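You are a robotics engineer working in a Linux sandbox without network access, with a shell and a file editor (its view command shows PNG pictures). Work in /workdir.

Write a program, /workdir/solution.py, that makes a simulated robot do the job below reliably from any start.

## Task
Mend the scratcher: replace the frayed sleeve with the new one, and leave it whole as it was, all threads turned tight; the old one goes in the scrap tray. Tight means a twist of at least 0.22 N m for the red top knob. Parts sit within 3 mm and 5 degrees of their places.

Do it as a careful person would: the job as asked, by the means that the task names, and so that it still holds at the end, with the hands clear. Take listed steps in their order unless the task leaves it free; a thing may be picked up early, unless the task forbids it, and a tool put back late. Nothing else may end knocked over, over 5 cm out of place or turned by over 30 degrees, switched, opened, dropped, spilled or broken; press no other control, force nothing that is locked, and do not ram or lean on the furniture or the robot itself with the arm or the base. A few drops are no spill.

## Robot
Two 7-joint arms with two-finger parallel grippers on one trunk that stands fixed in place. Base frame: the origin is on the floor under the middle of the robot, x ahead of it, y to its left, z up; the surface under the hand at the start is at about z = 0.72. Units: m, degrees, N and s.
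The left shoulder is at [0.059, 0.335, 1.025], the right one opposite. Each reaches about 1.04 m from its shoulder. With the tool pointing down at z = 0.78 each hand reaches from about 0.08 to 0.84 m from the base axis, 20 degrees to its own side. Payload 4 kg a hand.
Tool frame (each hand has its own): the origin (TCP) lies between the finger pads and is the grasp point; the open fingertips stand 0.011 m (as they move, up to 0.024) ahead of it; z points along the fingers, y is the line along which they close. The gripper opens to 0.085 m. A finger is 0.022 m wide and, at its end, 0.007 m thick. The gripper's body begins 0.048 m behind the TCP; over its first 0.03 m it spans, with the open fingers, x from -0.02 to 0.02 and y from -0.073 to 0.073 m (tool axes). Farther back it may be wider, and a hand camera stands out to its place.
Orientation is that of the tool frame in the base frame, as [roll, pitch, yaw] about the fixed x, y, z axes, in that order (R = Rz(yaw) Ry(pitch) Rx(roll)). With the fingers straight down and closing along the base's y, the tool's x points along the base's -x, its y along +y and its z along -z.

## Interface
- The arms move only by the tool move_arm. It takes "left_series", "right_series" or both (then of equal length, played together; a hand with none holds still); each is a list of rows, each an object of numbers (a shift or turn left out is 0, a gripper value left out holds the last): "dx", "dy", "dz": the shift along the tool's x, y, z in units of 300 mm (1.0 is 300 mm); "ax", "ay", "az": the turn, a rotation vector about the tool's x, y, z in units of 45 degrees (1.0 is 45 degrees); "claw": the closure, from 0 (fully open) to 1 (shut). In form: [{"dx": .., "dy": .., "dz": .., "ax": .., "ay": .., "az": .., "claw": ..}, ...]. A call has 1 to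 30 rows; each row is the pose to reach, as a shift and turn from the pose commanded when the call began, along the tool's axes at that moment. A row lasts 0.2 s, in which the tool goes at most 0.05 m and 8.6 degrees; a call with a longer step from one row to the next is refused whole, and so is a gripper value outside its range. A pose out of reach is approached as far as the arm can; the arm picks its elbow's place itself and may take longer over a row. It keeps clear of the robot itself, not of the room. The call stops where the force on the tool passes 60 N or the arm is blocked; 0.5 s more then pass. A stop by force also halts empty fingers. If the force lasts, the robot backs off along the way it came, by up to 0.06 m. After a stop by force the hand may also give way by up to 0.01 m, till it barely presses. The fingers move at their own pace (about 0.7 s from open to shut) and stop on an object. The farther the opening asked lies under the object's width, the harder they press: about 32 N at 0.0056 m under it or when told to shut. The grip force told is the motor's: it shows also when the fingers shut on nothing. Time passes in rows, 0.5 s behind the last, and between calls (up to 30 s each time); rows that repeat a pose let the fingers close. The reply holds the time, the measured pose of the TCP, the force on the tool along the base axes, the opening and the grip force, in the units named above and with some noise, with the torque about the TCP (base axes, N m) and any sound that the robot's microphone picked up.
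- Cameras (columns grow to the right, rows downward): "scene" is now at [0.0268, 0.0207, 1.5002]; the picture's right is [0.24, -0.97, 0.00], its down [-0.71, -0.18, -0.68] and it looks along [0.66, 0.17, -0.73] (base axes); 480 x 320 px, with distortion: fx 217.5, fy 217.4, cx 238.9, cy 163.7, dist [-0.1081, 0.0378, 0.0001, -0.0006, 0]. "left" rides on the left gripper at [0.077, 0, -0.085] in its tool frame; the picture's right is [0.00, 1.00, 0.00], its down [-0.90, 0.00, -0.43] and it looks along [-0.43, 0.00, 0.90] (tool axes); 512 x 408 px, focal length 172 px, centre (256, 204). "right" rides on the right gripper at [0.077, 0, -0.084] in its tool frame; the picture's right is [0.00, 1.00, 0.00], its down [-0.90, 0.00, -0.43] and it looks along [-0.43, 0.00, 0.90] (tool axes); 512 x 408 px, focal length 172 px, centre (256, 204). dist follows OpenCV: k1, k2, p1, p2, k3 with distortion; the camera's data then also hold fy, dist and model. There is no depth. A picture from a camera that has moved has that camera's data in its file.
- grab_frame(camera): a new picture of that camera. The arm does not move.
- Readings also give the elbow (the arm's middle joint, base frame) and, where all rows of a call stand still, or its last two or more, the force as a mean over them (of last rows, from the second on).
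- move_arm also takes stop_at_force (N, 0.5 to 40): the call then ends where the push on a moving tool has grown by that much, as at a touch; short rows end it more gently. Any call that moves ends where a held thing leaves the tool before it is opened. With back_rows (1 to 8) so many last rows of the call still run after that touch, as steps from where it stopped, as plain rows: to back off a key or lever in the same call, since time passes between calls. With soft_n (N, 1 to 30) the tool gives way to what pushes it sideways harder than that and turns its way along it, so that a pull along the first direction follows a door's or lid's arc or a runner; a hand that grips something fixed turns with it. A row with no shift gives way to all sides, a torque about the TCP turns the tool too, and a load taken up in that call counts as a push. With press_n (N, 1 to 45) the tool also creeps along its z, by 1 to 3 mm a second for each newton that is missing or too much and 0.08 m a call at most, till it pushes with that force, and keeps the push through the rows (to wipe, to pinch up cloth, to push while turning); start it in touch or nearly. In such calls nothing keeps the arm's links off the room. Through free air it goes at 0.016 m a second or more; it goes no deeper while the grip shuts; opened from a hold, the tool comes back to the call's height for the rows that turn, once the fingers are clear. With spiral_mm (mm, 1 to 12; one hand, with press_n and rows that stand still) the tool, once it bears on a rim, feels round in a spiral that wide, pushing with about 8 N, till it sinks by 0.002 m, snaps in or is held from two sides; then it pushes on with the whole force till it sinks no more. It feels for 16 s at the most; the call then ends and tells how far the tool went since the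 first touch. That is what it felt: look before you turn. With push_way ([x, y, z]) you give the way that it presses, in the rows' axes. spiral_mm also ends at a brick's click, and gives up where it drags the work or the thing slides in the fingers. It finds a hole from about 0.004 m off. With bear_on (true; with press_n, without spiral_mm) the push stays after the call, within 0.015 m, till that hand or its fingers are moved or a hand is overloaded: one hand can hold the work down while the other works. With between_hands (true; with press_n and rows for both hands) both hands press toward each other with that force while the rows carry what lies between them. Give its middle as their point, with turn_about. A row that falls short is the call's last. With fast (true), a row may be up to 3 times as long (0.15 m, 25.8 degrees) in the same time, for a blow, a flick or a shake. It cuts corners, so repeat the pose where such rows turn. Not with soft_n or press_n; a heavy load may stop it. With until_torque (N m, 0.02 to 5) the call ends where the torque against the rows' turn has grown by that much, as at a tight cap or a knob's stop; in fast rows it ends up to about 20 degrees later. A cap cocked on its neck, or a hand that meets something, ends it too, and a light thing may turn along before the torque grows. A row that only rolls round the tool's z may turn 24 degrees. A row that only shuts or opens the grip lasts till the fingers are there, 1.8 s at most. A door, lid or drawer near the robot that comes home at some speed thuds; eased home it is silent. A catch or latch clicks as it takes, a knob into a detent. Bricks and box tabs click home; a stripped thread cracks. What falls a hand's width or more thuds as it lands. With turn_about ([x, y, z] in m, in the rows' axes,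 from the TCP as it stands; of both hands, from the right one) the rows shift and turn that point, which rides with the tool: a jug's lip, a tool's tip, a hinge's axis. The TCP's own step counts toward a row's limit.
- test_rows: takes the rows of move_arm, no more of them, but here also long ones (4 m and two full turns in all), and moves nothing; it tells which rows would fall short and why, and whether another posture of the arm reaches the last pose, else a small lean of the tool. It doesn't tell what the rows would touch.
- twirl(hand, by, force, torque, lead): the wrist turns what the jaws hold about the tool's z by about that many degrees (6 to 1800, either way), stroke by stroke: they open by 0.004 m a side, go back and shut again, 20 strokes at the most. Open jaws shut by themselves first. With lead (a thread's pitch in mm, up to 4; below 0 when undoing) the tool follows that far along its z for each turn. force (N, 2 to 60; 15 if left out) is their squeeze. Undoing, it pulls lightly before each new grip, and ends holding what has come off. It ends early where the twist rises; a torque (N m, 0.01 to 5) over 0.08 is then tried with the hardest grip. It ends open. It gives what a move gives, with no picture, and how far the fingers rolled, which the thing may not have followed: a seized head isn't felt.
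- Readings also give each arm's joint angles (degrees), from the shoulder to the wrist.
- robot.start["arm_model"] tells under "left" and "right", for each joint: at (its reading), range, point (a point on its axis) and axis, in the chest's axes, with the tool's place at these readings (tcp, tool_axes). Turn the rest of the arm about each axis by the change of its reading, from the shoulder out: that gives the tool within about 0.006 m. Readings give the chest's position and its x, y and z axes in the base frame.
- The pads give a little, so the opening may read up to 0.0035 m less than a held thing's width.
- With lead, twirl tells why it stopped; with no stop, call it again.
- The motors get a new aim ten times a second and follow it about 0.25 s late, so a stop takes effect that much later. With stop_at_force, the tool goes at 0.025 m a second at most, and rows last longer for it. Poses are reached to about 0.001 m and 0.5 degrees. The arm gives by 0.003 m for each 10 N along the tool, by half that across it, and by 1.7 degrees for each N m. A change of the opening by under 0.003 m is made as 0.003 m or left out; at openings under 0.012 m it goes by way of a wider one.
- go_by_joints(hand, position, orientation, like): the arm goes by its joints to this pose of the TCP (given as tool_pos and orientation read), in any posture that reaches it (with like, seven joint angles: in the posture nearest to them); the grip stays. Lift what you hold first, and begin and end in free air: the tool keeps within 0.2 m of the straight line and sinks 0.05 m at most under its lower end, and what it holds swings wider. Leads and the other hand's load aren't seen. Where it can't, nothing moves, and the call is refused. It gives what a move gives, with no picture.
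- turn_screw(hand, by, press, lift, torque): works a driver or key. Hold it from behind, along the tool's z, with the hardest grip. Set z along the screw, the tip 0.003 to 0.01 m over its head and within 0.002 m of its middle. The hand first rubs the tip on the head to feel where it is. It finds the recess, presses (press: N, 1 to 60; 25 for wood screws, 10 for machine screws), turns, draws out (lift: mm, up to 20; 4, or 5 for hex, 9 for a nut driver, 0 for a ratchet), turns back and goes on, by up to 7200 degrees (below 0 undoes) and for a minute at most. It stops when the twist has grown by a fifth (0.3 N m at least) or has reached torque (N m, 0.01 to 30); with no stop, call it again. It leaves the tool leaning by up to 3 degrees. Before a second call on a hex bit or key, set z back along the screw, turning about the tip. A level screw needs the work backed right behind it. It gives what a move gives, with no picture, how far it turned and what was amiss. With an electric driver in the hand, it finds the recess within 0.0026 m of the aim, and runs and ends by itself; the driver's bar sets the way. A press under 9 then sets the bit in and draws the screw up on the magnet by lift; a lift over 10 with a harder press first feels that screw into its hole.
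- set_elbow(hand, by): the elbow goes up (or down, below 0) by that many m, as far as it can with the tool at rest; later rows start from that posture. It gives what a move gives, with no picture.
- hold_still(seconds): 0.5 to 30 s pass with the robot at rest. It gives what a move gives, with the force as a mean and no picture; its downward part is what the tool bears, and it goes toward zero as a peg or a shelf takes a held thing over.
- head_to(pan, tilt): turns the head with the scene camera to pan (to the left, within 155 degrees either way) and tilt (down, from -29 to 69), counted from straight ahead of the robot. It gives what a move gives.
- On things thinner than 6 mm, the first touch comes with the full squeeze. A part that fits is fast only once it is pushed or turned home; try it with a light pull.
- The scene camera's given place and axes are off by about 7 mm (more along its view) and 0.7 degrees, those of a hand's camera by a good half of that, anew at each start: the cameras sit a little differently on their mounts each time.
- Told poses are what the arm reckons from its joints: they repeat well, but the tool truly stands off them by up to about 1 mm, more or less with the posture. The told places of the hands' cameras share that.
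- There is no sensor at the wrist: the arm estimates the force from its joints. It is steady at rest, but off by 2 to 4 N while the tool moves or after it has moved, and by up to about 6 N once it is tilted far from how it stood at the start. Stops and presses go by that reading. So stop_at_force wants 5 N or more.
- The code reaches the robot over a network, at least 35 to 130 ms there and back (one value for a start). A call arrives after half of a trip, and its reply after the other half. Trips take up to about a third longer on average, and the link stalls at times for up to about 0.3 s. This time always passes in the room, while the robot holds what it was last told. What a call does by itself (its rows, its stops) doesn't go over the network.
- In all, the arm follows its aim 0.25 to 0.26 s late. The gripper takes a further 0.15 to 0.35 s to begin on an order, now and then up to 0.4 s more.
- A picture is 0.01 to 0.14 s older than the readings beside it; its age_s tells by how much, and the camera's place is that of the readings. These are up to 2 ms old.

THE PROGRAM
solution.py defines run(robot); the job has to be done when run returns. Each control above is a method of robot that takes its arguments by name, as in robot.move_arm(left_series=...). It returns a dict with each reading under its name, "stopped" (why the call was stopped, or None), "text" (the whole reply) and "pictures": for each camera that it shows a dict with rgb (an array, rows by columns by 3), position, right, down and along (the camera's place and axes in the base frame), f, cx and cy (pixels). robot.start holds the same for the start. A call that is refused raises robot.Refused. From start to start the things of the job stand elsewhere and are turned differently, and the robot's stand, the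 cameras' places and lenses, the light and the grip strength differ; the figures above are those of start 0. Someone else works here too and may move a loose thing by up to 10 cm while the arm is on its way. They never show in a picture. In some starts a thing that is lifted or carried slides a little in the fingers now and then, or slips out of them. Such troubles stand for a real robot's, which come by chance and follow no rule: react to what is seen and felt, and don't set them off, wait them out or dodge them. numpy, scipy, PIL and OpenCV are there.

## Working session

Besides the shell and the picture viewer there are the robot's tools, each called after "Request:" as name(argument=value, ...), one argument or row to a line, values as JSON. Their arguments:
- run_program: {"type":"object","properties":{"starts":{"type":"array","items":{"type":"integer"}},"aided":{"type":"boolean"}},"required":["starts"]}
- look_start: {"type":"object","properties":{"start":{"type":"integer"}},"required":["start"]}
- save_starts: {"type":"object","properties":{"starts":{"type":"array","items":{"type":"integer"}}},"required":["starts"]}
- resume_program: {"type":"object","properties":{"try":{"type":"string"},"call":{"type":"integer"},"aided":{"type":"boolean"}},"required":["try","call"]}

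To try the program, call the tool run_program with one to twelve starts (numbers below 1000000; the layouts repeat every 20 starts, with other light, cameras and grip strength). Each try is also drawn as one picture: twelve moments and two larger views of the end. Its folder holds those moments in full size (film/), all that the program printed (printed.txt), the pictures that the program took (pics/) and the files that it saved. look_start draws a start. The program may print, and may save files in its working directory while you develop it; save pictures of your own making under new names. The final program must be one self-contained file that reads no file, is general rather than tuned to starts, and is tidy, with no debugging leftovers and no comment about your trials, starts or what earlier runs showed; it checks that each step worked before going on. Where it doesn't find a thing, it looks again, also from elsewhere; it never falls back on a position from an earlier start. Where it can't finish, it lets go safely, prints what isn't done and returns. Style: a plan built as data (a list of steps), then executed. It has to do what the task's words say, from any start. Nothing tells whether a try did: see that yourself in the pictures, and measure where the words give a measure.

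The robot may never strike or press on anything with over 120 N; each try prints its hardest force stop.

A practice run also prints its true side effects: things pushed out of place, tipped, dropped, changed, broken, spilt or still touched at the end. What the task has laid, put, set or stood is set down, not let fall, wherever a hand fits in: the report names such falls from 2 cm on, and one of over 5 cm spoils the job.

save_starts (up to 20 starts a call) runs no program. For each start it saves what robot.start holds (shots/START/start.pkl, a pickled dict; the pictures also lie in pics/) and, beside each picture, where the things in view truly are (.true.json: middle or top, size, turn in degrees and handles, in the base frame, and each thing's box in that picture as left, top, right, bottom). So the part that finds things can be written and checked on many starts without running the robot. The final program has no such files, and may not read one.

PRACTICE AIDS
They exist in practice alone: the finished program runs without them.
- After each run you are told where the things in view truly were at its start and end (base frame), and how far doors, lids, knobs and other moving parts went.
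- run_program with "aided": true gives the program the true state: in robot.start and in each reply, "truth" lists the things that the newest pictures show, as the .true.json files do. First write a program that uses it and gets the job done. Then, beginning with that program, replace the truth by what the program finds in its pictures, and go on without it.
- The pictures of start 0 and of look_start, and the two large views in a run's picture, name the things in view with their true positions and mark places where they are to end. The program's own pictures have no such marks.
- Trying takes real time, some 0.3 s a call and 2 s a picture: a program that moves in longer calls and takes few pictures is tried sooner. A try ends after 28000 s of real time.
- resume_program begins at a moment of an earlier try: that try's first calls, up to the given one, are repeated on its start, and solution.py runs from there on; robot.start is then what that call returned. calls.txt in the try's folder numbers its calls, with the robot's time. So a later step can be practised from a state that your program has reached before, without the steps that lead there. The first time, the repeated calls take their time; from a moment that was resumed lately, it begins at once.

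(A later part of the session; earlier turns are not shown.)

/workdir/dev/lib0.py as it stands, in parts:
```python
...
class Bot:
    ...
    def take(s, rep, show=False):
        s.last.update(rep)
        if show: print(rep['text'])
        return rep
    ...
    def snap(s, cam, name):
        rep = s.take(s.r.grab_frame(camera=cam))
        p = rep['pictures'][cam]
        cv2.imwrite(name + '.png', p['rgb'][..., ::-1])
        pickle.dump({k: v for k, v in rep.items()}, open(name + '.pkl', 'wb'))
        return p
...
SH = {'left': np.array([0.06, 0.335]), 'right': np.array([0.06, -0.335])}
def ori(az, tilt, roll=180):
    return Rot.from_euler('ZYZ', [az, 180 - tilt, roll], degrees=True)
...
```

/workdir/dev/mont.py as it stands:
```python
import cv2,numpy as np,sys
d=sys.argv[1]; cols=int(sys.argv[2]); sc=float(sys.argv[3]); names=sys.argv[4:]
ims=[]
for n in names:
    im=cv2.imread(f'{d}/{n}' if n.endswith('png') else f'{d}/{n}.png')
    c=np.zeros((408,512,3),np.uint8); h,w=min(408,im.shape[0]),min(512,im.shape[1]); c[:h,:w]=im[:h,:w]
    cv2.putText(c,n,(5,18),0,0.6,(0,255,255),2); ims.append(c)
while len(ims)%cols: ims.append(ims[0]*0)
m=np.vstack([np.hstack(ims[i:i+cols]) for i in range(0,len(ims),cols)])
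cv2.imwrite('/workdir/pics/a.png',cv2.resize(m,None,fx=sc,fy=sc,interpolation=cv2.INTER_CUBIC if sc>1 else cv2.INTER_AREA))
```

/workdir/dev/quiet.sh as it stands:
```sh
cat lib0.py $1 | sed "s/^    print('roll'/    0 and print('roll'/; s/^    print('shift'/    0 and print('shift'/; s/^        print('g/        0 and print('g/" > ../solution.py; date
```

View /workdir/pics/a.png

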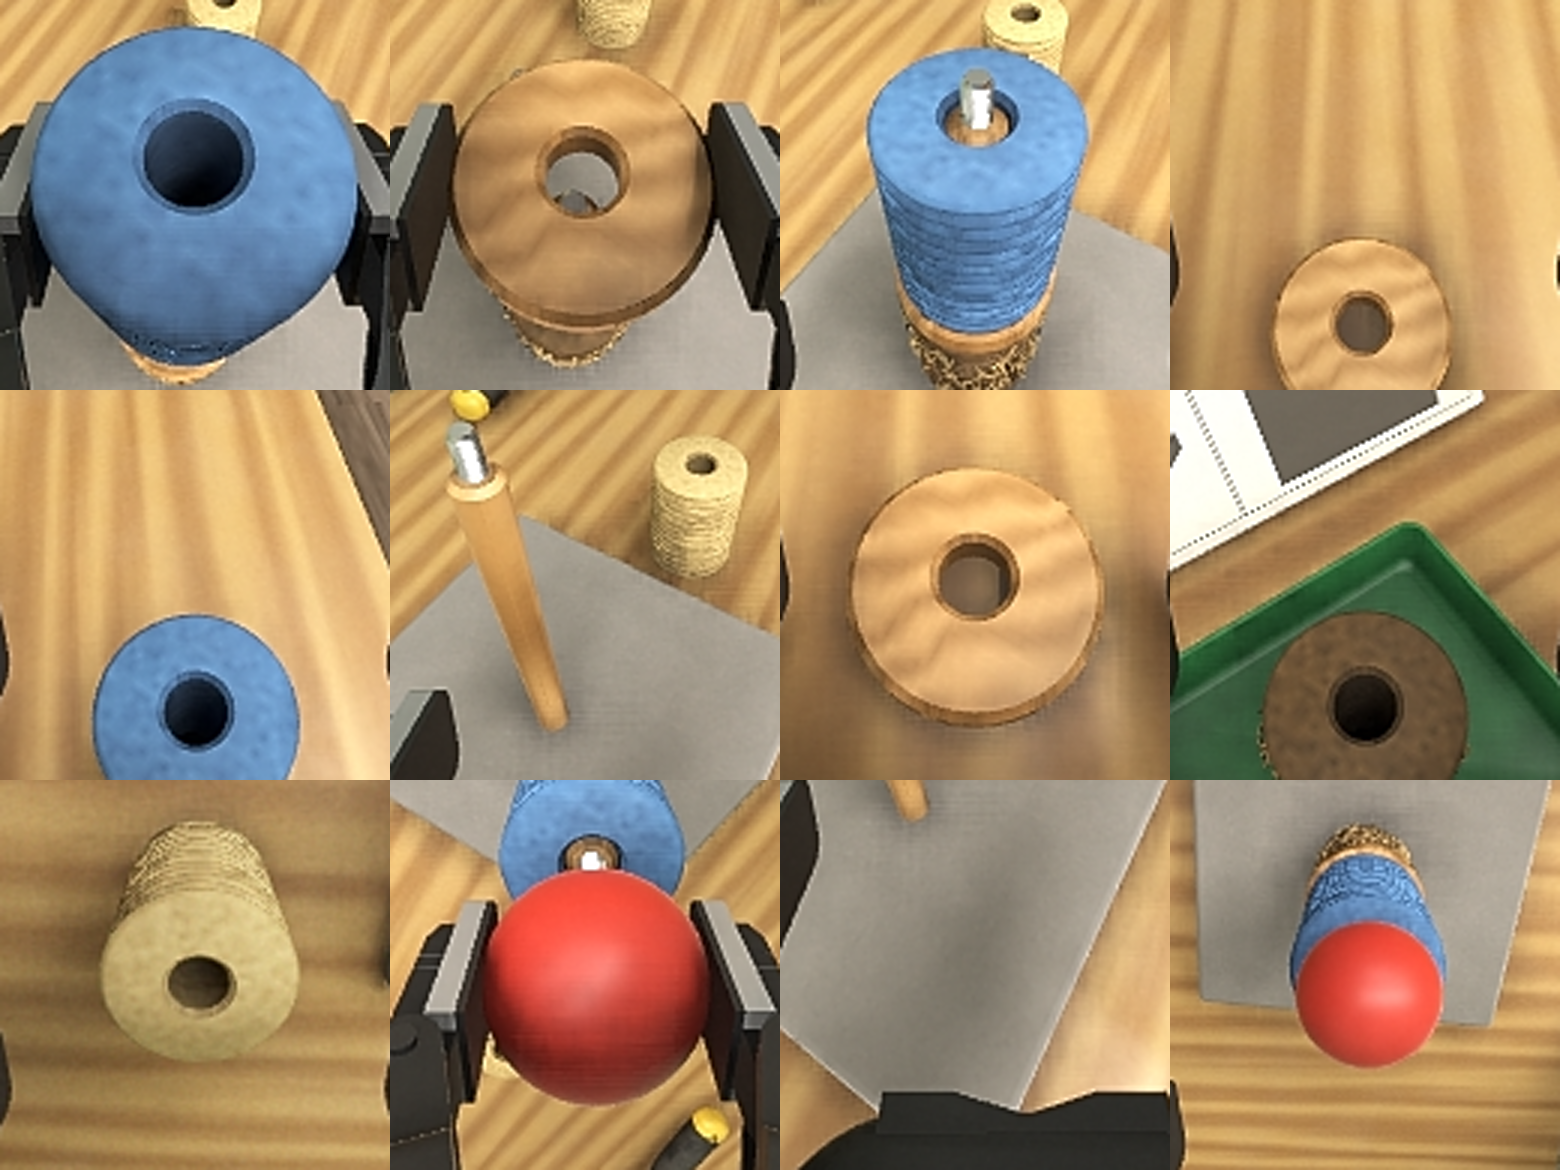

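```bash
cd /workdir/dev; cat > e11.py <<'E'
import time
def run(robot):
    b = Bot(robot); t0=time.time()
    for h, sg in (('left', 1), ('right', -1)):
        r = b.take(robot.go_by_joints(hand=h, position=[0.45, 0.42*sg, 1.08], orientation=list(ori(-45*sg, 25).as_euler('xyz', degrees=True)), like=[-20, 6, 14, 100, -28, 72, 87]))
        print(h, r['time'], r[h+'_joint angles'], r[h+'_tool_pos'], r['stopped'])
    b.take(robot.head_to(pan=0, tilt=52))
    for c in ('scene', 'left', 'right'): b.snap(c, 'rest_' + c)
    if abs(robot.start['left_tool_pos'][0]-0.3961) > 1e-3: return
    h = 'left'; shown = 0
    for x, y in [(0.3,0.3),(0.3,0.1),(0.3,-0.1),(0.45,0.45),(0.45,0.15),(0.45,-0.15),(0.6,0.3),(0.6,0),(0.6,-0.25),(0.75,0.3),(0.75,0),(0.8,-0.15)]:
        v = np.array([x, y]) - SH[h]; out = ''
        for sw in (-15, 0, 15, 30, 45, 60, 75, 90, 105, 120):
            R = ori(np.degrees(np.arctan2(v[1], v[0])) - sw, 65)
            rows = b.rows(h, [x, y, 1.0], R, n=1) + b.rows(h, [x, y, 0.745], R, n=1)
            r = robot.test_rows(left_series=rows)
            key = r['text'][:25]
            if shown < 1 or (shown < 4 and r['text'] != first): print({k: v for k, v in r.items() if k != 'truth'}); shown += 1
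            if shown == 1: first = r['text']
            out += f'{sw}:{len(r["text"])} '
        print(x, y, round(np.linalg.norm(v), 2), out)
E
sh quiet.sh e11.py
```

```text
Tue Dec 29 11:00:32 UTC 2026
```

Request:
run_program(
  starts=[0,7,12],
  aided=true,
)

```text
start 0: the program ran to its end; ended at 23 s after 126 calls; force stops 0; side effects: none; picture: runs/015_start0/film.png
truly, at the start (base frame, m): scratcher base middle [0.654, 0.107, 0.822], turned -96.0 degrees; new sleeve middle [0.711, -0.093, 0.759], turned 14.0 degrees; wooden collar middle [0.654, 0.107, 0.827], turned -96.0 degrees; blue sleeve middle [0.654, 0.107, 0.873], turned -96.0 degrees; red top knob middle [0.654, 0.107, 0.932], turned -96.0 degrees; frayed sleeve middle [0.654, 0.107, 0.781], turned -96.0 degrees; claw scrap top [0.64, 0.46, 0.724], turned -90.0 degrees
truly, at the end (base frame, m): scratcher base middle [0.654, 0.107, 0.822], turned -96.0 degrees; new sleeve middle [0.711, -0.093, 0.759], turned 14.0 degrees; wooden collar middle [0.654, 0.107, 0.827], turned -96.0 degrees; blue sleeve middle [0.654, 0.107, 0.873], turned -96.0 degrees; red top knob middle [0.654, 0.107, 0.932], turned -96.0 degrees; frayed sleeve middle [0.654, 0.107, 0.781], turned -96.0 degrees; claw scrap top [0.64, 0.46, 0.724], turned -90.0 degrees; scrap tray middle [0.64, 0.46, 0.737], turned -90.0 degrees
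he base axes)', 'pictures': {}}
{'stopped': None, 'text': 'left hand would fall short: row 1, 2 (row 1: joint 4 at its end (1 is at the shoulder); short by 0.083 m and 21.0 degrees; no clear posture reaches the last pose from here)', 'left hand would fall short': 'row 1, 2 (row 1: joint 4 at its end (1 is at the shoulder); short by 0.083 m and 21.0 degrees; no clear posture reaches the last pose from here)', 'pictures': {}}
{'stopped': None, 'text': 'left hand would fall short: row 1, 2 (row 1: joint 4 at its end (1 is at the shoulder); short by 0.07 m and 16.0 degrees; no clear posture reaches the last pose from here; it does with the tool turned by [-8.0, -8.0, -10.0] degrees about the base axes)', 'left hand would fall short': 'row 1, 2 (row 1: joint 4 at its end (1 is at the shoulder); short by 0.07 m and 16.0 degrees; no clear posture reaches the last pose from here; it does with the tool turned by [-8.0, -8.0, -10.0] degrees about the base axes)', 'pictures': {}}
{'stopped': None, 'text': 'left hand would fall short: row 1, 2 (row 1: joint 4 at its end (1 is at the shoulder); short by 0.05 m and 10.0 degrees; no clear posture reaches the last pose from here; it does with the tool turned by [-10.0, -6.0, -10.0] degrees about the base axes)', 'left hand would fall short': 'row 1, 2 (row 1: joint 4 at its end (1 is at the shoulder); short by 0.05 m and 10.0 degrees; no clear posture reaches the last pose from here; it does with the tool turned by [-10.0, -6.0, -10.0] degrees about the base axes)', 'pictures': {}}
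0.3 0.3 0.24 -15:252 0:172 15:252 30:253 45:171 60:21 75:21 90:21 105:21 120:21 
0.3 0.1 0.34 -15:253 0:251 15:252 30:251 45:21 60:21 75:21 90:21 105:21 120:21 
0.3 -0.1 0.5 -15:21 0:168 15:21 30:21 45:21 60:21 75:21 90:21 105:21 120:21 
0.45 0.45 0.41 -15:250 0:251 15:251 30:171 45:21 60:21 75:21 90:21 105:21 120:21 
0.45 0.15 0.43 -15:251 0:252 15:252 30:21 45:21 60:21 75:21 90:21 105:21 120:21 
0.45 -0.15 0.62 -15:21 0:21 15:21 30:21 45:21 60:21 75:21 90:21 105:251 120:253 
0.6 0.3 0.54 -15:21 0:21 15:21 30:21 45:21 60:21 75:21 90:21 105:21 120:251 
0.6 0 0.64 -15:21 0:21 15:21 30:21 45:21 60:21 75:21 90:21 105:251 120:252 
0.6 -0.25 0.8 -15:21 0:21 15:21 30:21 45:21 60:21 75:252 90:172 105:175 120:172 
0.75 0.3 0.69 -15:21 0:21 15:21 30:21 45:21 60:21 75:21 90:251 105:253 120:172 
0.75 0 0.77 -15:21 0:21 15:21 30:21 45:21 60:21 75:251 90:253 105:175 120:172 
0.8 -0.15 0.88 -15:21 0:21 15:21 30:21 45:21 60:252 75:171 90:172 105:172 120:175

start 7: the program ran to its end; ended at 12 s after 6 calls; force stops 0; side effects: none; picture: runs/015_start7/film.png
truly, at the start (base frame, m): scratcher base middle [0.482, 0.044, 0.822], turned -50.0 degrees; new sleeve middle [0.718, -0.238, 0.759], turned 133.0 degrees; wooden collar middle [0.482, 0.044, 0.827], turned -50.0 degrees; blue sleeve middle [0.482, 0.044, 0.873], turned -50.0 degrees; red top knob middle [0.482, 0.044, 0.932], turned -50.0 degrees; frayed sleeve middle [0.482, 0.044, 0.781], turned -50.0 degrees; claw scrap top [0.59, 0.41, 0.724], turned -90.0 degrees
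truly, at the end (base frame, m): scratcher base middle [0.482, 0.044, 0.822], turned -50.0 degrees; new sleeve middle [0.718, -0.238, 0.759], turned 133.0 degrees; wooden collar middle [0.482, 0.044, 0.827], turned -50.0 degrees; blue sleeve middle [0.482, 0.044, 0.873], turned -50.0 degrees; red top knob middle [0.482, 0.044, 0.932], turned -50.0 degrees; frayed sleeve middle [0.482, 0.044, 0.781], turned -50.0 degrees; claw scrap top [0.59, 0.41, 0.724], turned -90.0 degrees; scrap tray middle [0.59, 0.41, 0.737], turned -90.0 degrees
left 7.2 [-17.9, 6.0, 15.4, 99.4, -27.5, 71.5, 86.2] [0.4502, 0.4202, 1.0797] None
right 10.8 [-24.8, 6.0, 8.2, 99.4, -27.2, 71.1, 86.1] [0.4496, -0.4204, 1.08] None

start 12: the program ran to its end; ended at 17 s after 6 calls; force stops 0; side effects: none; picture: runs/015_start12/film.png
truly, at the start (base frame, m): scratcher base middle [0.355, -0.129, 0.822], turned -88.0 degrees; new sleeve middle [0.457, -0.381, 0.759], turned 128.0 degrees; wooden collar middle [0.355, -0.129, 0.827], turned -88.0 degrees; blue sleeve middle [0.355, -0.129, 0.873], turned -88.0 degrees; red top knob middle [0.355, -0.129, 0.932], turned -88.0 degrees; frayed sleeve middle [0.355, -0.129, 0.781], turned -88.0 degrees; claw scrap top [0.49, 0.31, 0.724], turned -90.0 degrees; leaflet middle [0.719, 0.232, 0.853], turned -78.0 degrees
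truly, at the end (base frame, m): scratcher base middle [0.355, -0.129, 0.822], turned -88.0 degrees; new sleeve middle [0.457, -0.381, 0.759], turned 128.0 degrees; wooden collar middle [0.355, -0.129, 0.827], turned -88.0 degrees; blue sleeve middle [0.355, -0.129, 0.873], turned -88.0 degrees; red top knob middle [0.355, -0.129, 0.932], turned -88.0 degrees; frayed sleeve middle [0.355, -0.129, 0.781], turned -88.0 degrees; claw scrap top [0.49, 0.31, 0.724], turned -90.0 degrees; scrap tray middle [0.49, 0.31, 0.737], turned -90.0 degrees; leaflet middle [0.719, 0.232, 0.853], turned -78.0 degrees
left 3.7 [-17.0, 5.8, 16.6, 99.8, -27.8, 71.3, 86.6] [0.4497, 0.4199, 1.08] None
right 15.9 [-16.0, 6.1, 17.7, 99.2, -27.7, 72.0, 86.6] [0.45, -0.42, 1.0804] None
```

```bash
cd /workdir; ls -l --time-style=full-iso runs/01[5-7]*/rest_scene.png runs/01[5-7]*/calls.txt
```

```text
-rw-r--r-- 1 agent agent   2538 1970-01-01 00:00:00.000000000 +0000 runs/015_start0/calls.txt
-rw-r--r-- 1 agent agent 202754 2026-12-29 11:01:17.874238349 +0000 runs/015_start0/rest_scene.png
-rw-r--r-- 1 agent agent    120 1970-01-01 00:00:00.000000000 +0000 runs/015_start12/calls.txt
-rw-r--r-- 1 agent agent 218351 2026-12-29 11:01:21.306238493 +0000 runs/015_start12/rest_scene.png
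-rw-r--r-- 1 agent agent    120 1970-01-01 00:00:00.000000000 +0000 runs/015_start7/calls.txt
-rw-r--r-- 1 agent agent 244762 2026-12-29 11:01:20.398238455 +0000 runs/015_start7/rest_scene.png
```

```bash
cd /workdir; python3 dev/mont.py runs 3 0.8 015_start7/rest_left 015_start7/rest_scene 015_start7/rest_right 015_start12/rest_left 015_start12/rest_scene 015_start12/rest_right; cat runs/015_start12/calls.txt; python3 -c "
import pickle
r=pickle.load(open('runs/015_start12/rest_scene.pkl','rb')); print(r['truth'][:2]); print(r['text'][:600]); print(r['taken'])"
```

```text
1 3.7 s go_by_joints
2 15.9 s go_by_joints
3 17.1 s head_to
4 17.1 s grab_frame
5 17.2 s grab_frame
6 17.3 s grab_frame
[{'name': 'scratcher base', 'centre': [0.355, -0.129, 0.822], 'size': [0.22, 0.22, 0.204], 'yaw': -88.0, 'tilt': 0, 'foot_top_z': [0.72, 0.924]}, {'name': 'new sleeve', 'centre': [0.457, -0.381, 0.759], 'size': [0.056, 0.056, 0.078], 'yaw': 128.0, 'tilt': 0, 'foot_top_z': [0.72, 0.798]}]
taken
```

View /workdir/pics/a.png

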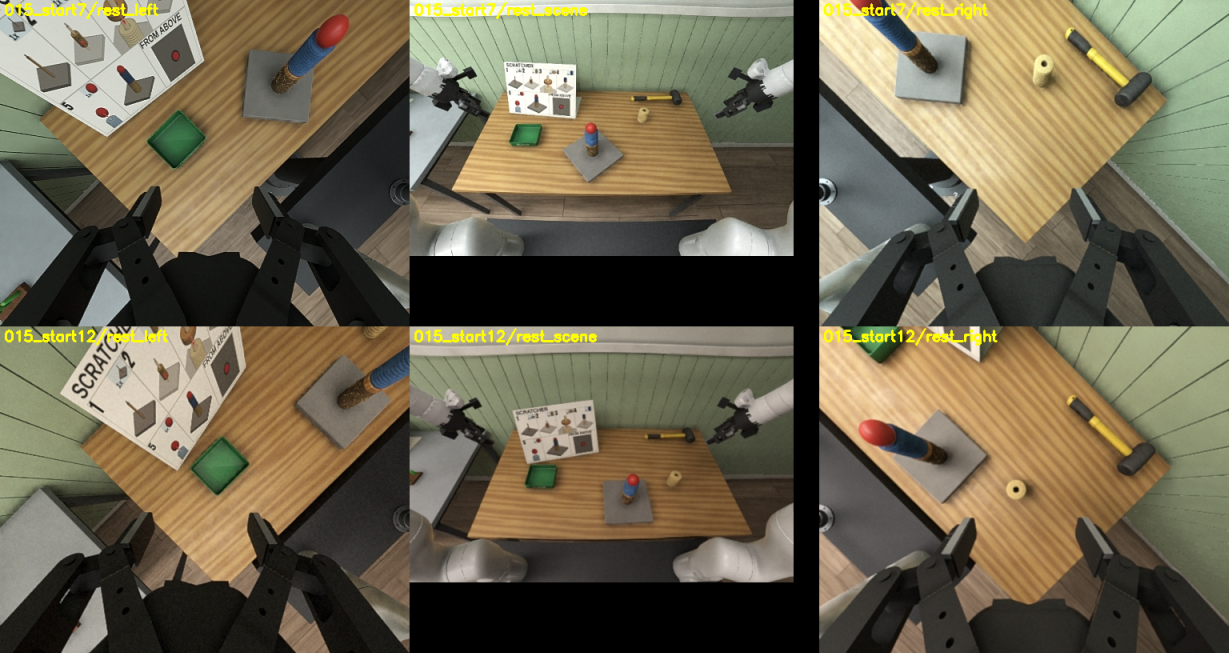

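```bash
mkdir -p /workdir/dev/src; cd /workdir/dev/src; cat > a_head.py <<'E'
"""Mend the scratcher: swap its frayed sleeve for the new one and screw the knob tight again.

The head camera maps the table; the hand cameras, calibrated on the red knob, measure each
part just before it is taken and again in the fingers. PLAN, at the end, lists the steps.
Lengths are in metres and angles in degrees, in the robot's base frame.
"""
from dataclasses import dataclass, field

import cv2
import numpy as np
from scipy.optimize import least_squares
from scipy.spatial.transform import Rotation

UP = np.array([0.0, 0.0, 1.0])

# Sizes and heights of the things of the job.
TABLE = 0.72
PLATE_HALF, PLATE_TOP = 0.11, TABLE + 0.022
POST_TOP, STUD_TOP = TABLE + 0.192, TABLE + 0.204
BORE = 0.0095
FLAT_RADIUS = 0.0187
TRAY_HALF, TRAY_FLOOR, TRAY_RIM = (0.075, 0.065), TABLE + 0.004, TABLE + 0.035
PITCH, THREAD_TURNS, TIGHT = 0.00125, 6.4, 0.22


@dataclass(eq=False)
class Part:
    """A loose part of the scratcher. The knob's centre is that of its ball."""
    name: str
    colour: str
    radius: float
    below: float  # from the centre to the underside
    above: float  # from the centre to the top
    seat: float  # height of the centre on the post
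    place: str = 'post'  # 'post', 'table', 'hand', 'tray' or 'unknown'
    centre: np.ndarray = None
    axis: np.ndarray = field(default_factory=UP.copy)

    @property
    def is_ball(self):
        return self.colour == 'red'


def make_parts():
    return {
        'knob': Part('red knob', 'red', 0.024, 0.015, 0.024, POST_TOP + 0.015),
        'blue': Part('blue sleeve', 'blue', 0.028, 0.039, 0.039, PLATE_TOP + 0.131),
        'collar': Part('wooden collar', 'wood', 0.0295, 0.007, 0.007, PLATE_TOP + 0.085),
        'frayed': Part('frayed sleeve', 'brown', 0.028, 0.039, 0.039, PLATE_TOP + 0.039),
        'new': Part('new sleeve', 'beige', 0.028, 0.039, 0.039, PLATE_TOP + 0.039, 'unknown'),
    }


class Trouble(Exception):
    """A step did not work out; it may be tried again."""


# ---------------------------------------------------------------- geometry

def norm(vectors):
    return np.linalg.norm(vectors, axis=-1)


def unit(vectors):
    return vectors / np.maximum(norm(vectors), 1e-12)[..., None]


def at_height(point, z):
    return np.array([point[0], point[1], z])


def level(heading):
    """The horizontal unit vector with this heading (or one for each of several)."""
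    angle = np.radians(heading)
    return np.stack([np.cos(angle), np.sin(angle), np.zeros_like(angle)], axis=-1)


def heading_of(vector):
    return np.degrees(np.arctan2(vector[1], vector[0]))


def wrap(angle):
    return (angle + 180) % 360 - 180


def lean_of(axis):
    return np.degrees(np.arccos(np.clip(axis[2], -1, 1)))


def turn_between(start, end):
    """The shortest rotation that takes one unit vector to another."""
    about = np.cross(start, end) + [1e-9, 0, 0]
    return Rotation.from_rotvec(unit(about) * np.arctan2(norm(about), start @ end))


def attitude(heading, tilt, roll=0.0):
    """The tool pointing down, tilted towards the heading; with no roll its camera is on top."""
    return Rotation.from_euler('ZYZ', [heading, 180 - tilt, 180 + roll], degrees=True)


E
cat > b_vision.py <<'E'
# ---------------------------------------------------------------- pictures

class View:
    """A picture and its camera's pose, corrected by the camera's mounting error."""

    def __init__(self, picture, mount=np.zeros(6)):
        told = np.array([picture['right'], picture['down'], picture['along']], float)
        self.picture = picture
        self.axes = Rotation.from_rotvec(mount[3:]).as_matrix() @ told
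        self.eye = np.array(picture['position'], float) + mount[:3] @ told
        self.focal = np.array([picture['f'], picture.get('fy', picture['f'])], float)
        self.middle = np.array([picture['cx'], picture['cy']], float) - 0.5
        self.k1, self.k2 = picture.get('dist', (0.0, 0.0))[:2]

        rgb = picture['rgb'].astype(np.float32)
        red, green, blue = np.moveaxis(np.log(cv2.GaussianBlur(rgb, (0, 0), 0.7) + 12), -1, 0)
        self.tone = np.dstack([red - green, red - blue, green])  # redness, warmth, brightness
        redness, warmth = self.tone[..., 0], self.tone[..., 1]
        woody = (warmth > 0.3) & (redness > -0.1) & (redness < 0.6)
        woody &= warmth >= np.median(warmth[woody]) - 0.1 if woody.any() else True
        self.wood = np.median(self.tone[woody], axis=0)

        mixed = rgb @ np.float32([[0.25, 1, 0], [0.25, -1, 1], [0.25, 0, -1]])
        self.mixed = cv2.GaussianBlur(mixed, (0, 0), 0.6) * np.float32(170 / np.exp(self.wood[2]))
        self.clear = self._unhidden(np.maximum(red, blue))

    def _unhidden(self, brightness):
        """Zero on the black gripper, which reaches in from the picture's lower edge."""
        dark = (brightness < self.wood[2] - 0.85).astype(np.uint8)
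        _, labels = cv2.connectedComponents(cv2.morphologyEx(dark, cv2.MORPH_OPEN, np.ones((3, 3))))
        gripper = np.isin(labels, labels[-1][labels[-1] > 0]).astype(np.uint8)
        return 1 - cv2.dilate(gripper, np.ones((5, 5))).astype(np.float32)

    def _bend(self, flat):
        square = np.minimum(np.sum(flat ** 2, axis=-1, keepdims=True), 3.0)
        return 1 + self.k1 * square + self.k2 * square ** 2

    def pixels(self, points):
        seen = (points - self.eye) @ self.axes.T
        flat = seen[..., :2] / np.maximum(seen[..., 2:], 1e-3)
        return flat * self._bend(flat) * self.focal + self.middle

    def rays(self, pixels):
        flat = bent = (np.asarray(pixels, float) - self.middle) / self.focal
        for _ in range(8):
            flat = bent / self._bend(flat)
        return unit(np.concatenate([flat, np.ones_like(flat[..., :1])], axis=-1)) @ self.axes

    @staticmethod
    def sample(image, pixels, how=cv2.INTER_LINEAR):
        grid = np.clip(pixels, -1e4, 1e4).astype(np.float32)
        return cv2.remap(image, grid if grid.ndim == 3 else grid[None], None, how).reshape(
            grid.shape[:-1] + image.shape[2:])

    def colour(self, name):
        """How well each pixel matches a colour, from 0 to 1, judged against the table's wood."""
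        redness, warmth, light = np.moveaxis(self.tone - self.wood, -1, 0)
        margins = {
            'red': [redness - 0.42],
            'blue': [-warmth - 1.15, -redness - 0.45],
            'green': [-redness - 0.6, warmth - redness - 0.05 + 0.35],
            'grey': [-warmth - 0.4],
            'wood': [0.25 - abs(redness), 0.4 - abs(warmth)],
            'brown': [0.3 - abs(redness), 0.55 - abs(warmth), -light - 0.3],
            'beige': [0.02 - redness, redness + 0.4, 0.45 - abs(warmth), light + 0.45],
        }[name]
        return np.clip(np.min(margins, axis=0) / 0.2 + 0.5, 0, 1).astype(np.float32)

    def edges(self, points, tangents, reach):
        """For points of an outline: the nearby edge's pixel, its normal, and two flags."""
        pixels = self.pixels(points)
        along = unit(self.pixels(points + 1e-4 * tangents) - pixels)
        normal = along[:, ::-1] * [1, -1]
        steps = np.arange(-reach - 1, reach + 1.01, 0.5)
        probes = pixels[:, None] + steps[:, None] * normal[:, None]
        profile = sum(self.sample(self.mixed, probes + side * along[:, None], cv2.INTER_CUBIC)
                      for side in (-1, 0, 1)) / 3
        slope = norm(profile[:, 2:] - profile[:, :-2])
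        before, here, after = slope[:, :-2], slope[:, 1:-1], slope[:, 2:]
        peaks = here * (here > before) * (here >= after) * np.exp(-(steps[2:-2] / reach) ** 2)
        pick = np.arange(len(points)), peaks.argmax(axis=1)
        curve = np.minimum(before[pick] - 2 * here[pick] + after[pick], -1e-6)
        shift = steps[2:-2][pick[1]] + 0.25 * (before[pick] - after[pick]) / curve
        found = pixels + np.clip(shift, -reach, reach)[:, None] * normal
        visible = self.sample(self.clear, pixels) > 0.99
        return found, normal, visible, visible & (peaks[pick] > 4) & (self.sample(self.clear, found) > 0.99)


class Grid:
    """A square of cells on a horizontal plane, for looking at a picture as from above."""

    def __init__(self, middle, half, cell):
        ticks = np.arange(-round(half / cell), round(half / cell) + 1) * cell
        self.cell = cell
        self.offsets = np.stack(np.meshgrid(ticks, ticks, [0.0], indexing='ij'), axis=-1)[:, :, 0]
        self.points = self.offsets + middle

    def read(self, view, image):
        return view.sample(image, view.pixels(self.points))

    def peaks(self, score, within, count=1):
        """The best places no farther than `within` from the middle, as (score, point, index)."""
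        score = np.where(norm(self.offsets) <= within, score, -1.0)
        found = []
        for _ in range(count):
            index = np.unravel_index(score.argmax(), score.shape)
            found.append((score[index], self.points[index], index))
            score = np.where(norm(self.points - self.points[index]) < 0.03, -1.0, score)
        return found


def correlate(image, kernel):
    return cv2.filter2D(image.astype(np.float32), -1, kernel.astype(np.float32),
                        borderType=cv2.BORDER_CONSTANT)


# ---------------------------------------------------------------- outlines and their fit

def arc(radius, z, angles):
    return level(angles) * radius + z * UP, level(angles + 90)


def segment(start, end, count):
    return np.linspace(start, end, count), np.tile(unit(end - start), (count, 1))


def joined(pieces):
    return [np.concatenate(column) for column in zip(*pieces)]


def plate_outline(eye):
    """The base plate's silhouette as seen from `eye`, in the plate's own axes."""
    pieces = []
    for side in (0, 90, 180, 270):
        facing = eye @ level(side) > PLATE_HALF
        middle = level(side) * (PLATE_HALF - 0.0005) + UP * (TABLE - PLATE_TOP + 0.001 if facing else -0.0005)
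        half = level(side + 90) * (PLATE_HALF - 0.012)
        pieces.append(segment(middle - half, middle + half, 40))
    return joined(pieces)


def part_outline(part, eye):
    """The edges that a part shows to `eye`, in the part's own axes."""
    circle = np.arange(0.0, 360.0, 6.0)
    if part.is_ball:
        sine = part.radius / norm(eye)
        facing = turn_between(UP, unit(eye))
        points, tangents = map(facing.apply, arc(part.radius * np.sqrt(1 - sine ** 2), part.radius * sine, circle))
        kept = points[:, 2] > -part.below
        return points[kept], tangents[kept]
    pieces = []
    spread = np.degrees(np.arccos(min(1.0, part.radius / max(norm(eye[:2]), 1e-6))))
    for z in (part.above, -part.below):
        if eye[2] / z > 1:
            pieces += [arc(part.radius, z, circle), arc(BORE, z - 0.0005 * np.sign(z), circle[::2])]
        elif spread > 10:
            pieces.append(arc(part.radius, z, heading_of(eye) + np.arange(4 - spread, spread, 6.0)))
    if spread > 10:
        for side in (-spread, spread):
            foot = level(heading_of(eye) + side) * part.radius
            pieces.append(segment(foot - UP * part.below * 0.9, foot + UP * part.above * 0.9, int(part.above * 300)))
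    return joined(pieces)


def fit_outline(view, outline, centre, turn, spread, reaches):
    """Move an outline onto the picture's edges.

    `spread` tells how unsure the three shifts and three turns are. Returns the centre, the
    rotation and the share of the visible outline that lies on an edge.
    """
    spread = np.array(spread, float) * np.repeat([1, np.pi / 180], 3)

    def pose(x):
        return centre + x[:3] * spread[:3], Rotation.from_rotvec(x[3:] * spread[3:]) * turn

    def misses(x):
        middle, rotation = pose(x)
        return np.sum((view.pixels(middle + rotation.apply(points[good])) - found[good]) * normal[good], axis=1)

    x = np.zeros(6)
    for reach in reaches:
        middle, rotation = pose(x)
        points, tangents = outline(rotation.inv().apply(view.eye - middle))
        found, normal, visible, good = view.edges(middle + rotation.apply(points), rotation.apply(tangents), reach)
        if good.sum() < 15:
            return centre, turn, 0.0
        for _ in range(3):
            weight = 1 / np.sqrt(1 + (misses(x) / (0.2 * reach)) ** 2)
            x = least_squares(lambda y: np.concatenate([weight * misses(y), y]), x, method='lm').x
    return (*pose(x), np.sum(abs(misses(x)) < 0.8) / max(visible.sum(), 0.4 * len(points)))


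def fit_part(view, part, centre, axis, spread, reaches=(4, 3, 2, 2)):
    centre, turn, share = fit_outline(view, lambda eye: part_outline(part, eye), centre,
                                      turn_between(UP, axis), spread, reaches)
    return centre, turn.apply(UP), share


# ---------------------------------------------------------------- finding things

def find_slab(view, colour, half, middle, within):
    """The rectangle of this colour that stands out best from the table: score, centre, heading."""
    grid = Grid(middle, within + 0.18, 0.005)
    clear = grid.read(view, view.clear)
    contrast = grid.read(view, view.colour(colour)) * clear + 0.5 * (1 - clear)
    cells = Grid(np.zeros(3), 0.18, grid.cell).offsets
    matches = []
    for heading in np.arange(0, 90 if half[0] == half[1] else 180, 5.0):
        outside = np.maximum(abs(cells @ level(heading)) - half[0], abs(cells @ level(heading + 90)) - half[1])
        inner, outer = (outside < 0) & (outside > -0.02), (outside > 0) & (outside < 0.02)
        score, centre, _ = grid.peaks(correlate(contrast, inner / inner.sum() - outer / outer.sum()), within)[0]
        matches.append((score, centre, heading))
    return max(matches, key=lambda match: match[0])


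def find_plate(view, near, within):
    """The centre of the base plate's top, where the post stands, and the plate's heading."""
    score, centre, heading = find_slab(view, 'grey', (PLATE_HALF, PLATE_HALF), at_height(near, PLATE_TOP - 0.008), within)
    centre, turn, share = fit_outline(view, plate_outline, at_height(centre, PLATE_TOP),
                                      Rotation.from_euler('z', heading, degrees=True),
                                      (0.02, 0.02, 0, 0, 0, 8), (8, 5, 3, 2))
    if score > 0.2 and share > 0.45:
        return centre, heading_of(turn.apply([1.0, 0, 0])), score, share


def find_tray(view, near, within):
    score, centre, heading = find_slab(view, 'green', TRAY_HALF, at_height(near, TRAY_RIM - 0.01), within)
    if score > 0.35:
        return at_height(centre, TRAY_FLOOR), heading, score


def find_ball(view, knob, near, within):
    """The centre of the red ball, from the size and place of its outline."""
    red = (view.colour('red') > 0.5).astype(np.uint8)
    balls = []
    for contour in cv2.findContours(red, cv2.RETR_EXTERNAL, cv2.CHAIN_APPROX_NONE)[0]:
        if cv2.contourArea(contour) < 40:
            continue
        rays = view.rays(contour[:, 0])
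        weight = np.ones(len(rays))
        for _ in range(10):  # the rays that graze a ball form a cone; cuts lie inside it
            cone = np.linalg.lstsq(rays * weight[:, None], weight, rcond=None)[0]
            opening = np.arccos(min(0.999999, 1 / norm(cone)))
            inside = (opening - np.arccos(np.clip(rays @ unit(cone), -1, 1))) / opening
            weight = 1 / (1 + (np.maximum(inside, 0) / 0.03) ** 2)
        centre = view.eye + unit(cone) * knob.radius / np.sin(opening + 0.5 / view.focal[0])
        if norm(centre - near) < within + 0.15 * norm(centre - view.eye):
            centre, _, share = fit_part(view, knob, centre, unit(view.eye - centre), (0.02, 0.02, 0.02, 0, 0, 0))
            if share > 0.5:
                balls.append((centre, share))
    return min(balls, key=lambda ball: norm(ball[0] - near), default=None)


def edge_directions(view, grid):
    """Edge directions on the grid as complex numbers of doubled angle, up to 1 in size."""
    image = grid.read(view, view.mixed)
    along_x, along_y = np.gradient(cv2.GaussianBlur(image, (0, 0), 0.6), axis=(0, 1))
    doubled = np.sum((along_x + 1j * along_y) ** 2, axis=-1)
    return doubled / (abs(doubled) + 25) * grid.read(view, view.clear)


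def find_ring(view, part, near, within):
    """The centre of a sleeve or collar that stands upright at about the height of `near`."""
    distance = norm(view.eye - near)
    grid = Grid(near + UP * part.above, within + 0.04, np.clip(distance / 200, 0.001, 0.0025))
    directions = edge_directions(view, grid)
    cells = Grid(np.zeros(3), 0.035, grid.cell).offsets
    radius, radial = norm(cells), np.exp(2j * np.arctan2(cells[..., 1], cells[..., 0]))
    bands = [np.exp(-((radius - size) / (0.8 * grid.cell)) ** 2) for size in (part.radius, BORE)]
    kernel = radial * sum(band / band.sum() for band in bands) / 2
    score = correlate(directions.real, kernel.real) + correlate(directions.imag, kernel.imag)
    face = (radius > BORE + 0.003) & (radius < part.radius - 0.003)
    colour = correlate(grid.read(view, view.colour(part.colour)), face / face.sum())
    best, top, index = grid.peaks(score * np.minimum(1, 2 * colour), within)[0]
    centre, _, share = fit_part(view, part, top - UP * part.above, UP, (0.004, 0.004, 0.0003, 0, 0, 0), (3, 2, 2))
    return centre, best, share, colour[index]


def calibrate(sightings, height):
    """A camera's mounting error and the ball's centre, from (view, centre seen) pairs.

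    Also returns the worst disagreement between the views that is left.
    """
    def misses(x):
        rows = []
        for view, seen in sightings:
            local = view.axes @ (seen - view.eye)
            miss = Rotation.from_rotvec(x[3:6]).apply(view.axes @ (x[6:9] - view.eye) - x[:3]) - local * (1 + x[9] * norm(local))
            rows.append(miss - 0.6 * (miss @ unit(local)) * unit(local))
        return np.array(rows)

    def costs(x):
        return np.concatenate([misses(x).ravel() / 0.0004, x[:3] / 0.004, x[3:6] / 0.007,
                               [(x[8] - height) / 0.0007, x[9] / 0.08]])

    x = least_squares(costs, np.concatenate([np.zeros(6), sightings[0][1], [0.0]]), method='lm').x
    return x[:6], x[6:9], norm(misses(x)).max(), x[9]


E
cd /workdir; cat > dev/v.py <<'E'
import pickle,glob,json,os
exec(''.join(open(f'/workdir/dev/src/{n}.py').read() for n in ('a_head','b_vision')))
np.set_printoptions(precision=4,suppress=True,linewidth=200)
P=make_parts()
def load(f):
    r=pickle.load(open(f,'rb')); return list(r['pictures'].values())[0],{t['name']:t for t in r.get('truth',[])}
E
python3 - <<'E'
exec(open('dev/v.py').read())
import time
for s in range(20):
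    d=pickle.load(open(f'shots/{s}/start.pkl','rb')); v=View(d['pictures']['scene'])
    T={t['name']:t for t in (lambda j:j if isinstance(j,list) else j['things'])(json.load(open(glob.glob(f'shots/{s}/pics/*scene.true.json')[0])))}
    t0=time.time(); r=find_plate(v,np.array([0.55,0,0]),0.45); t=find_tray(v,np.array([0.55,0.2,0]),0.5)
    b=find_ball(v,P['knob'],at_height(r[0],0.927),0.03) if r else None
    print(s,v.wood,r and (np.round((r[0]-T['scratcher base']['centre'])[:2]*1e3),round((r[1]-T['scratcher base']['yaw']+45)%90-45),round(r[2],2),round(r[3],2)),t and (np.round((t[0]-T['claw scrap']['centre'])[:2]*1e3) if 'claw scrap' in T else None,t[1],round(t[2],2)),b and (np.round((b[0]-r[0])*1e3),round(b[1],2)),round(time.time()-t0,1))
E
```

```text
Traceback (most recent call last):
  File "<stdin>", line 8, in <module>
KeyError: 'centre'
```

```bash
cd /workdir; cat > dev/t_head.py <<'E'
exec(open('dev/v.py').read())
import time
for s in range(20):
    d=pickle.load(open(f'shots/{s}/start.pkl','rb')); v=View(d['pictures']['scene'])
    T={t['name']:t for t in (lambda j:j if isinstance(j,list) else j['things'])(json.load(open(glob.glob(f'shots/{s}/pics/*scene.true.json')[0])))}
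    t0=time.time(); r=find_plate(v,np.array([0.55,0,0]),0.45); t=find_tray(v,np.array([0.55,0.2,0]),0.5)
    b=find_ball(v,P['knob'],at_height(r[0],0.927),0.03) if r else None
    print(s,np.round(v.wood,2),*(r and (np.round((r[0]-T['scratcher base']['centre'])[:2]*1e3),round((r[1]-T['scratcher base']['yaw']+45)%90-45),round(r[2],2),round(r[3],2)) or [None]),'|',*(t and (np.round((t[0]-T['claw scrap']['top'])[:2]*1e3) if 'claw scrap' in T else None,t[1],round(t[2],2))or [None]),'|',*(b and (np.round((b[0]-r[0])*1e3),round(b[1],2))or [None]),round(time.time()-t0,1))
E
python3 dev/t_head.py
```

```text
0 [0.26 0.69 4.88] [-4. -6.] -1 0.71 0.66 | [-10. -15.] 90.0 0.85 | [ 89.  12. 103.] 0.95 0.4
1 [0.27 0.58 4.65] [-13. 513.] 0 0.26 0.68 | [15.  5.] 90.0 0.85 | None 0.4
2 [0.26 0.68 4.61] [6. 3.] -1 0.78 0.76 | [0. 0.] 90.0 0.86 | [ 40.  -6. 139.] 0.97 0.4
3 [0.22 0.66 4.9 ] [ 1. 16.] 0 0.8 0.76 | [-5. 20.] 90.0 0.92 | [ 30. -14. 147.] 1.0 0.4
4 [0.24 0.69 4.8 ] [  1. -12.] 0 0.81 0.78 | [-10. -25.] 90.0 0.89 | [ 26.  -7. 148.] 1.0 0.4
5 [0.26 0.69 4.52] [ 2. -4.] 1 0.68 0.72 | [-15. -10.] 90.0 0.84 | [ 39.  -8. 144.] 0.98 0.4
6 [0.25 0.69 4.95] [-12.   3.] 0 0.77 0.97 | [-10.  10.] 90.0 0.91 | [ 19.  -6. 168.] 0.98 0.4
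7 [0.21 0.63 4.94] [-1.  0.] -1 0.84 0.77 | [-5. -5.] 90.0 0.93 | [ 17.  -3. 163.] 1.0 0.4
8 [0.29 0.79 4.85] [4. 8.] 0 0.8 0.62 | [-5.  5.] 90.0 0.93 | [ 19.  -5. 157.] 1.0 0.4
9 [0.26 0.71 4.7 ] [17.  5.] 0 0.78 0.74 | [10. -5.] 90.0 0.9 | [ 54.   7. 121.] 1.0 0.4
10 [0.22 0.61 4.79] [-1. -9.] -3 0.76 0.56 | [-10. -15.] 90.0 0.84 | [ 22.   5. 156.] 0.97 0.4
11 [0.18 0.64 4.93] [10. 14.] 0 0.74 0.59 | [-5. 10.] 90.0 0.94 | [ 29.  -1. 141.] 1.0 0.4
12 [0.28 0.73 4.65] [4. 6.] 0 0.82 0.74 | [-5.  0.] 90.0 0.93 | [ 20. -11. 141.] 1.0 0.4
13 [0.25 0.7  4.79] [ 8. 11.] 1 0.83 0.76 | [-5.  5.] 90.0 0.94 | [ 17.  -5. 150.] 0.98 0.4
14 [0.25 0.71 4.8 ] [ 10. -13.] 0 0.82 0.79 | [  0. -10.] 90.0 0.91 | [ 19.   5. 159.] 1.0 0.4
15 [0.25 0.65 4.71] [5. 0.] 1 0.7 0.92 | [-5.  0.] 90.0 0.88 | [ 17.  -5. 165.] 0.98 0.4
16 [0.15 0.52 4.92] [ 1. -9.] -1 0.8 0.84 | [  0. -10.] 90.0 0.94 | [ 11.  -1. 168.] 1.0 0.4
17 [0.22 0.66 5.  ] [14.  4.] 0 0.81 0.68 | [10.  5.] 90.0 0.93 | [ 13.  -5. 166.] 1.0 0.4
18 [0.23 0.67 4.95] [ -7. -15.] 0 0.76 0.89 | [ -5. -10.] 90.0 0.91 | [ 40. -10. 148.] 1.0 0.4
19 [0.27 0.79 4.89] [-14. -11.] 1 0.73 0.69 | [ -5. -15.] 90.0 0.9 | [ 35.  -5. 155.] 0.98 0.4
```

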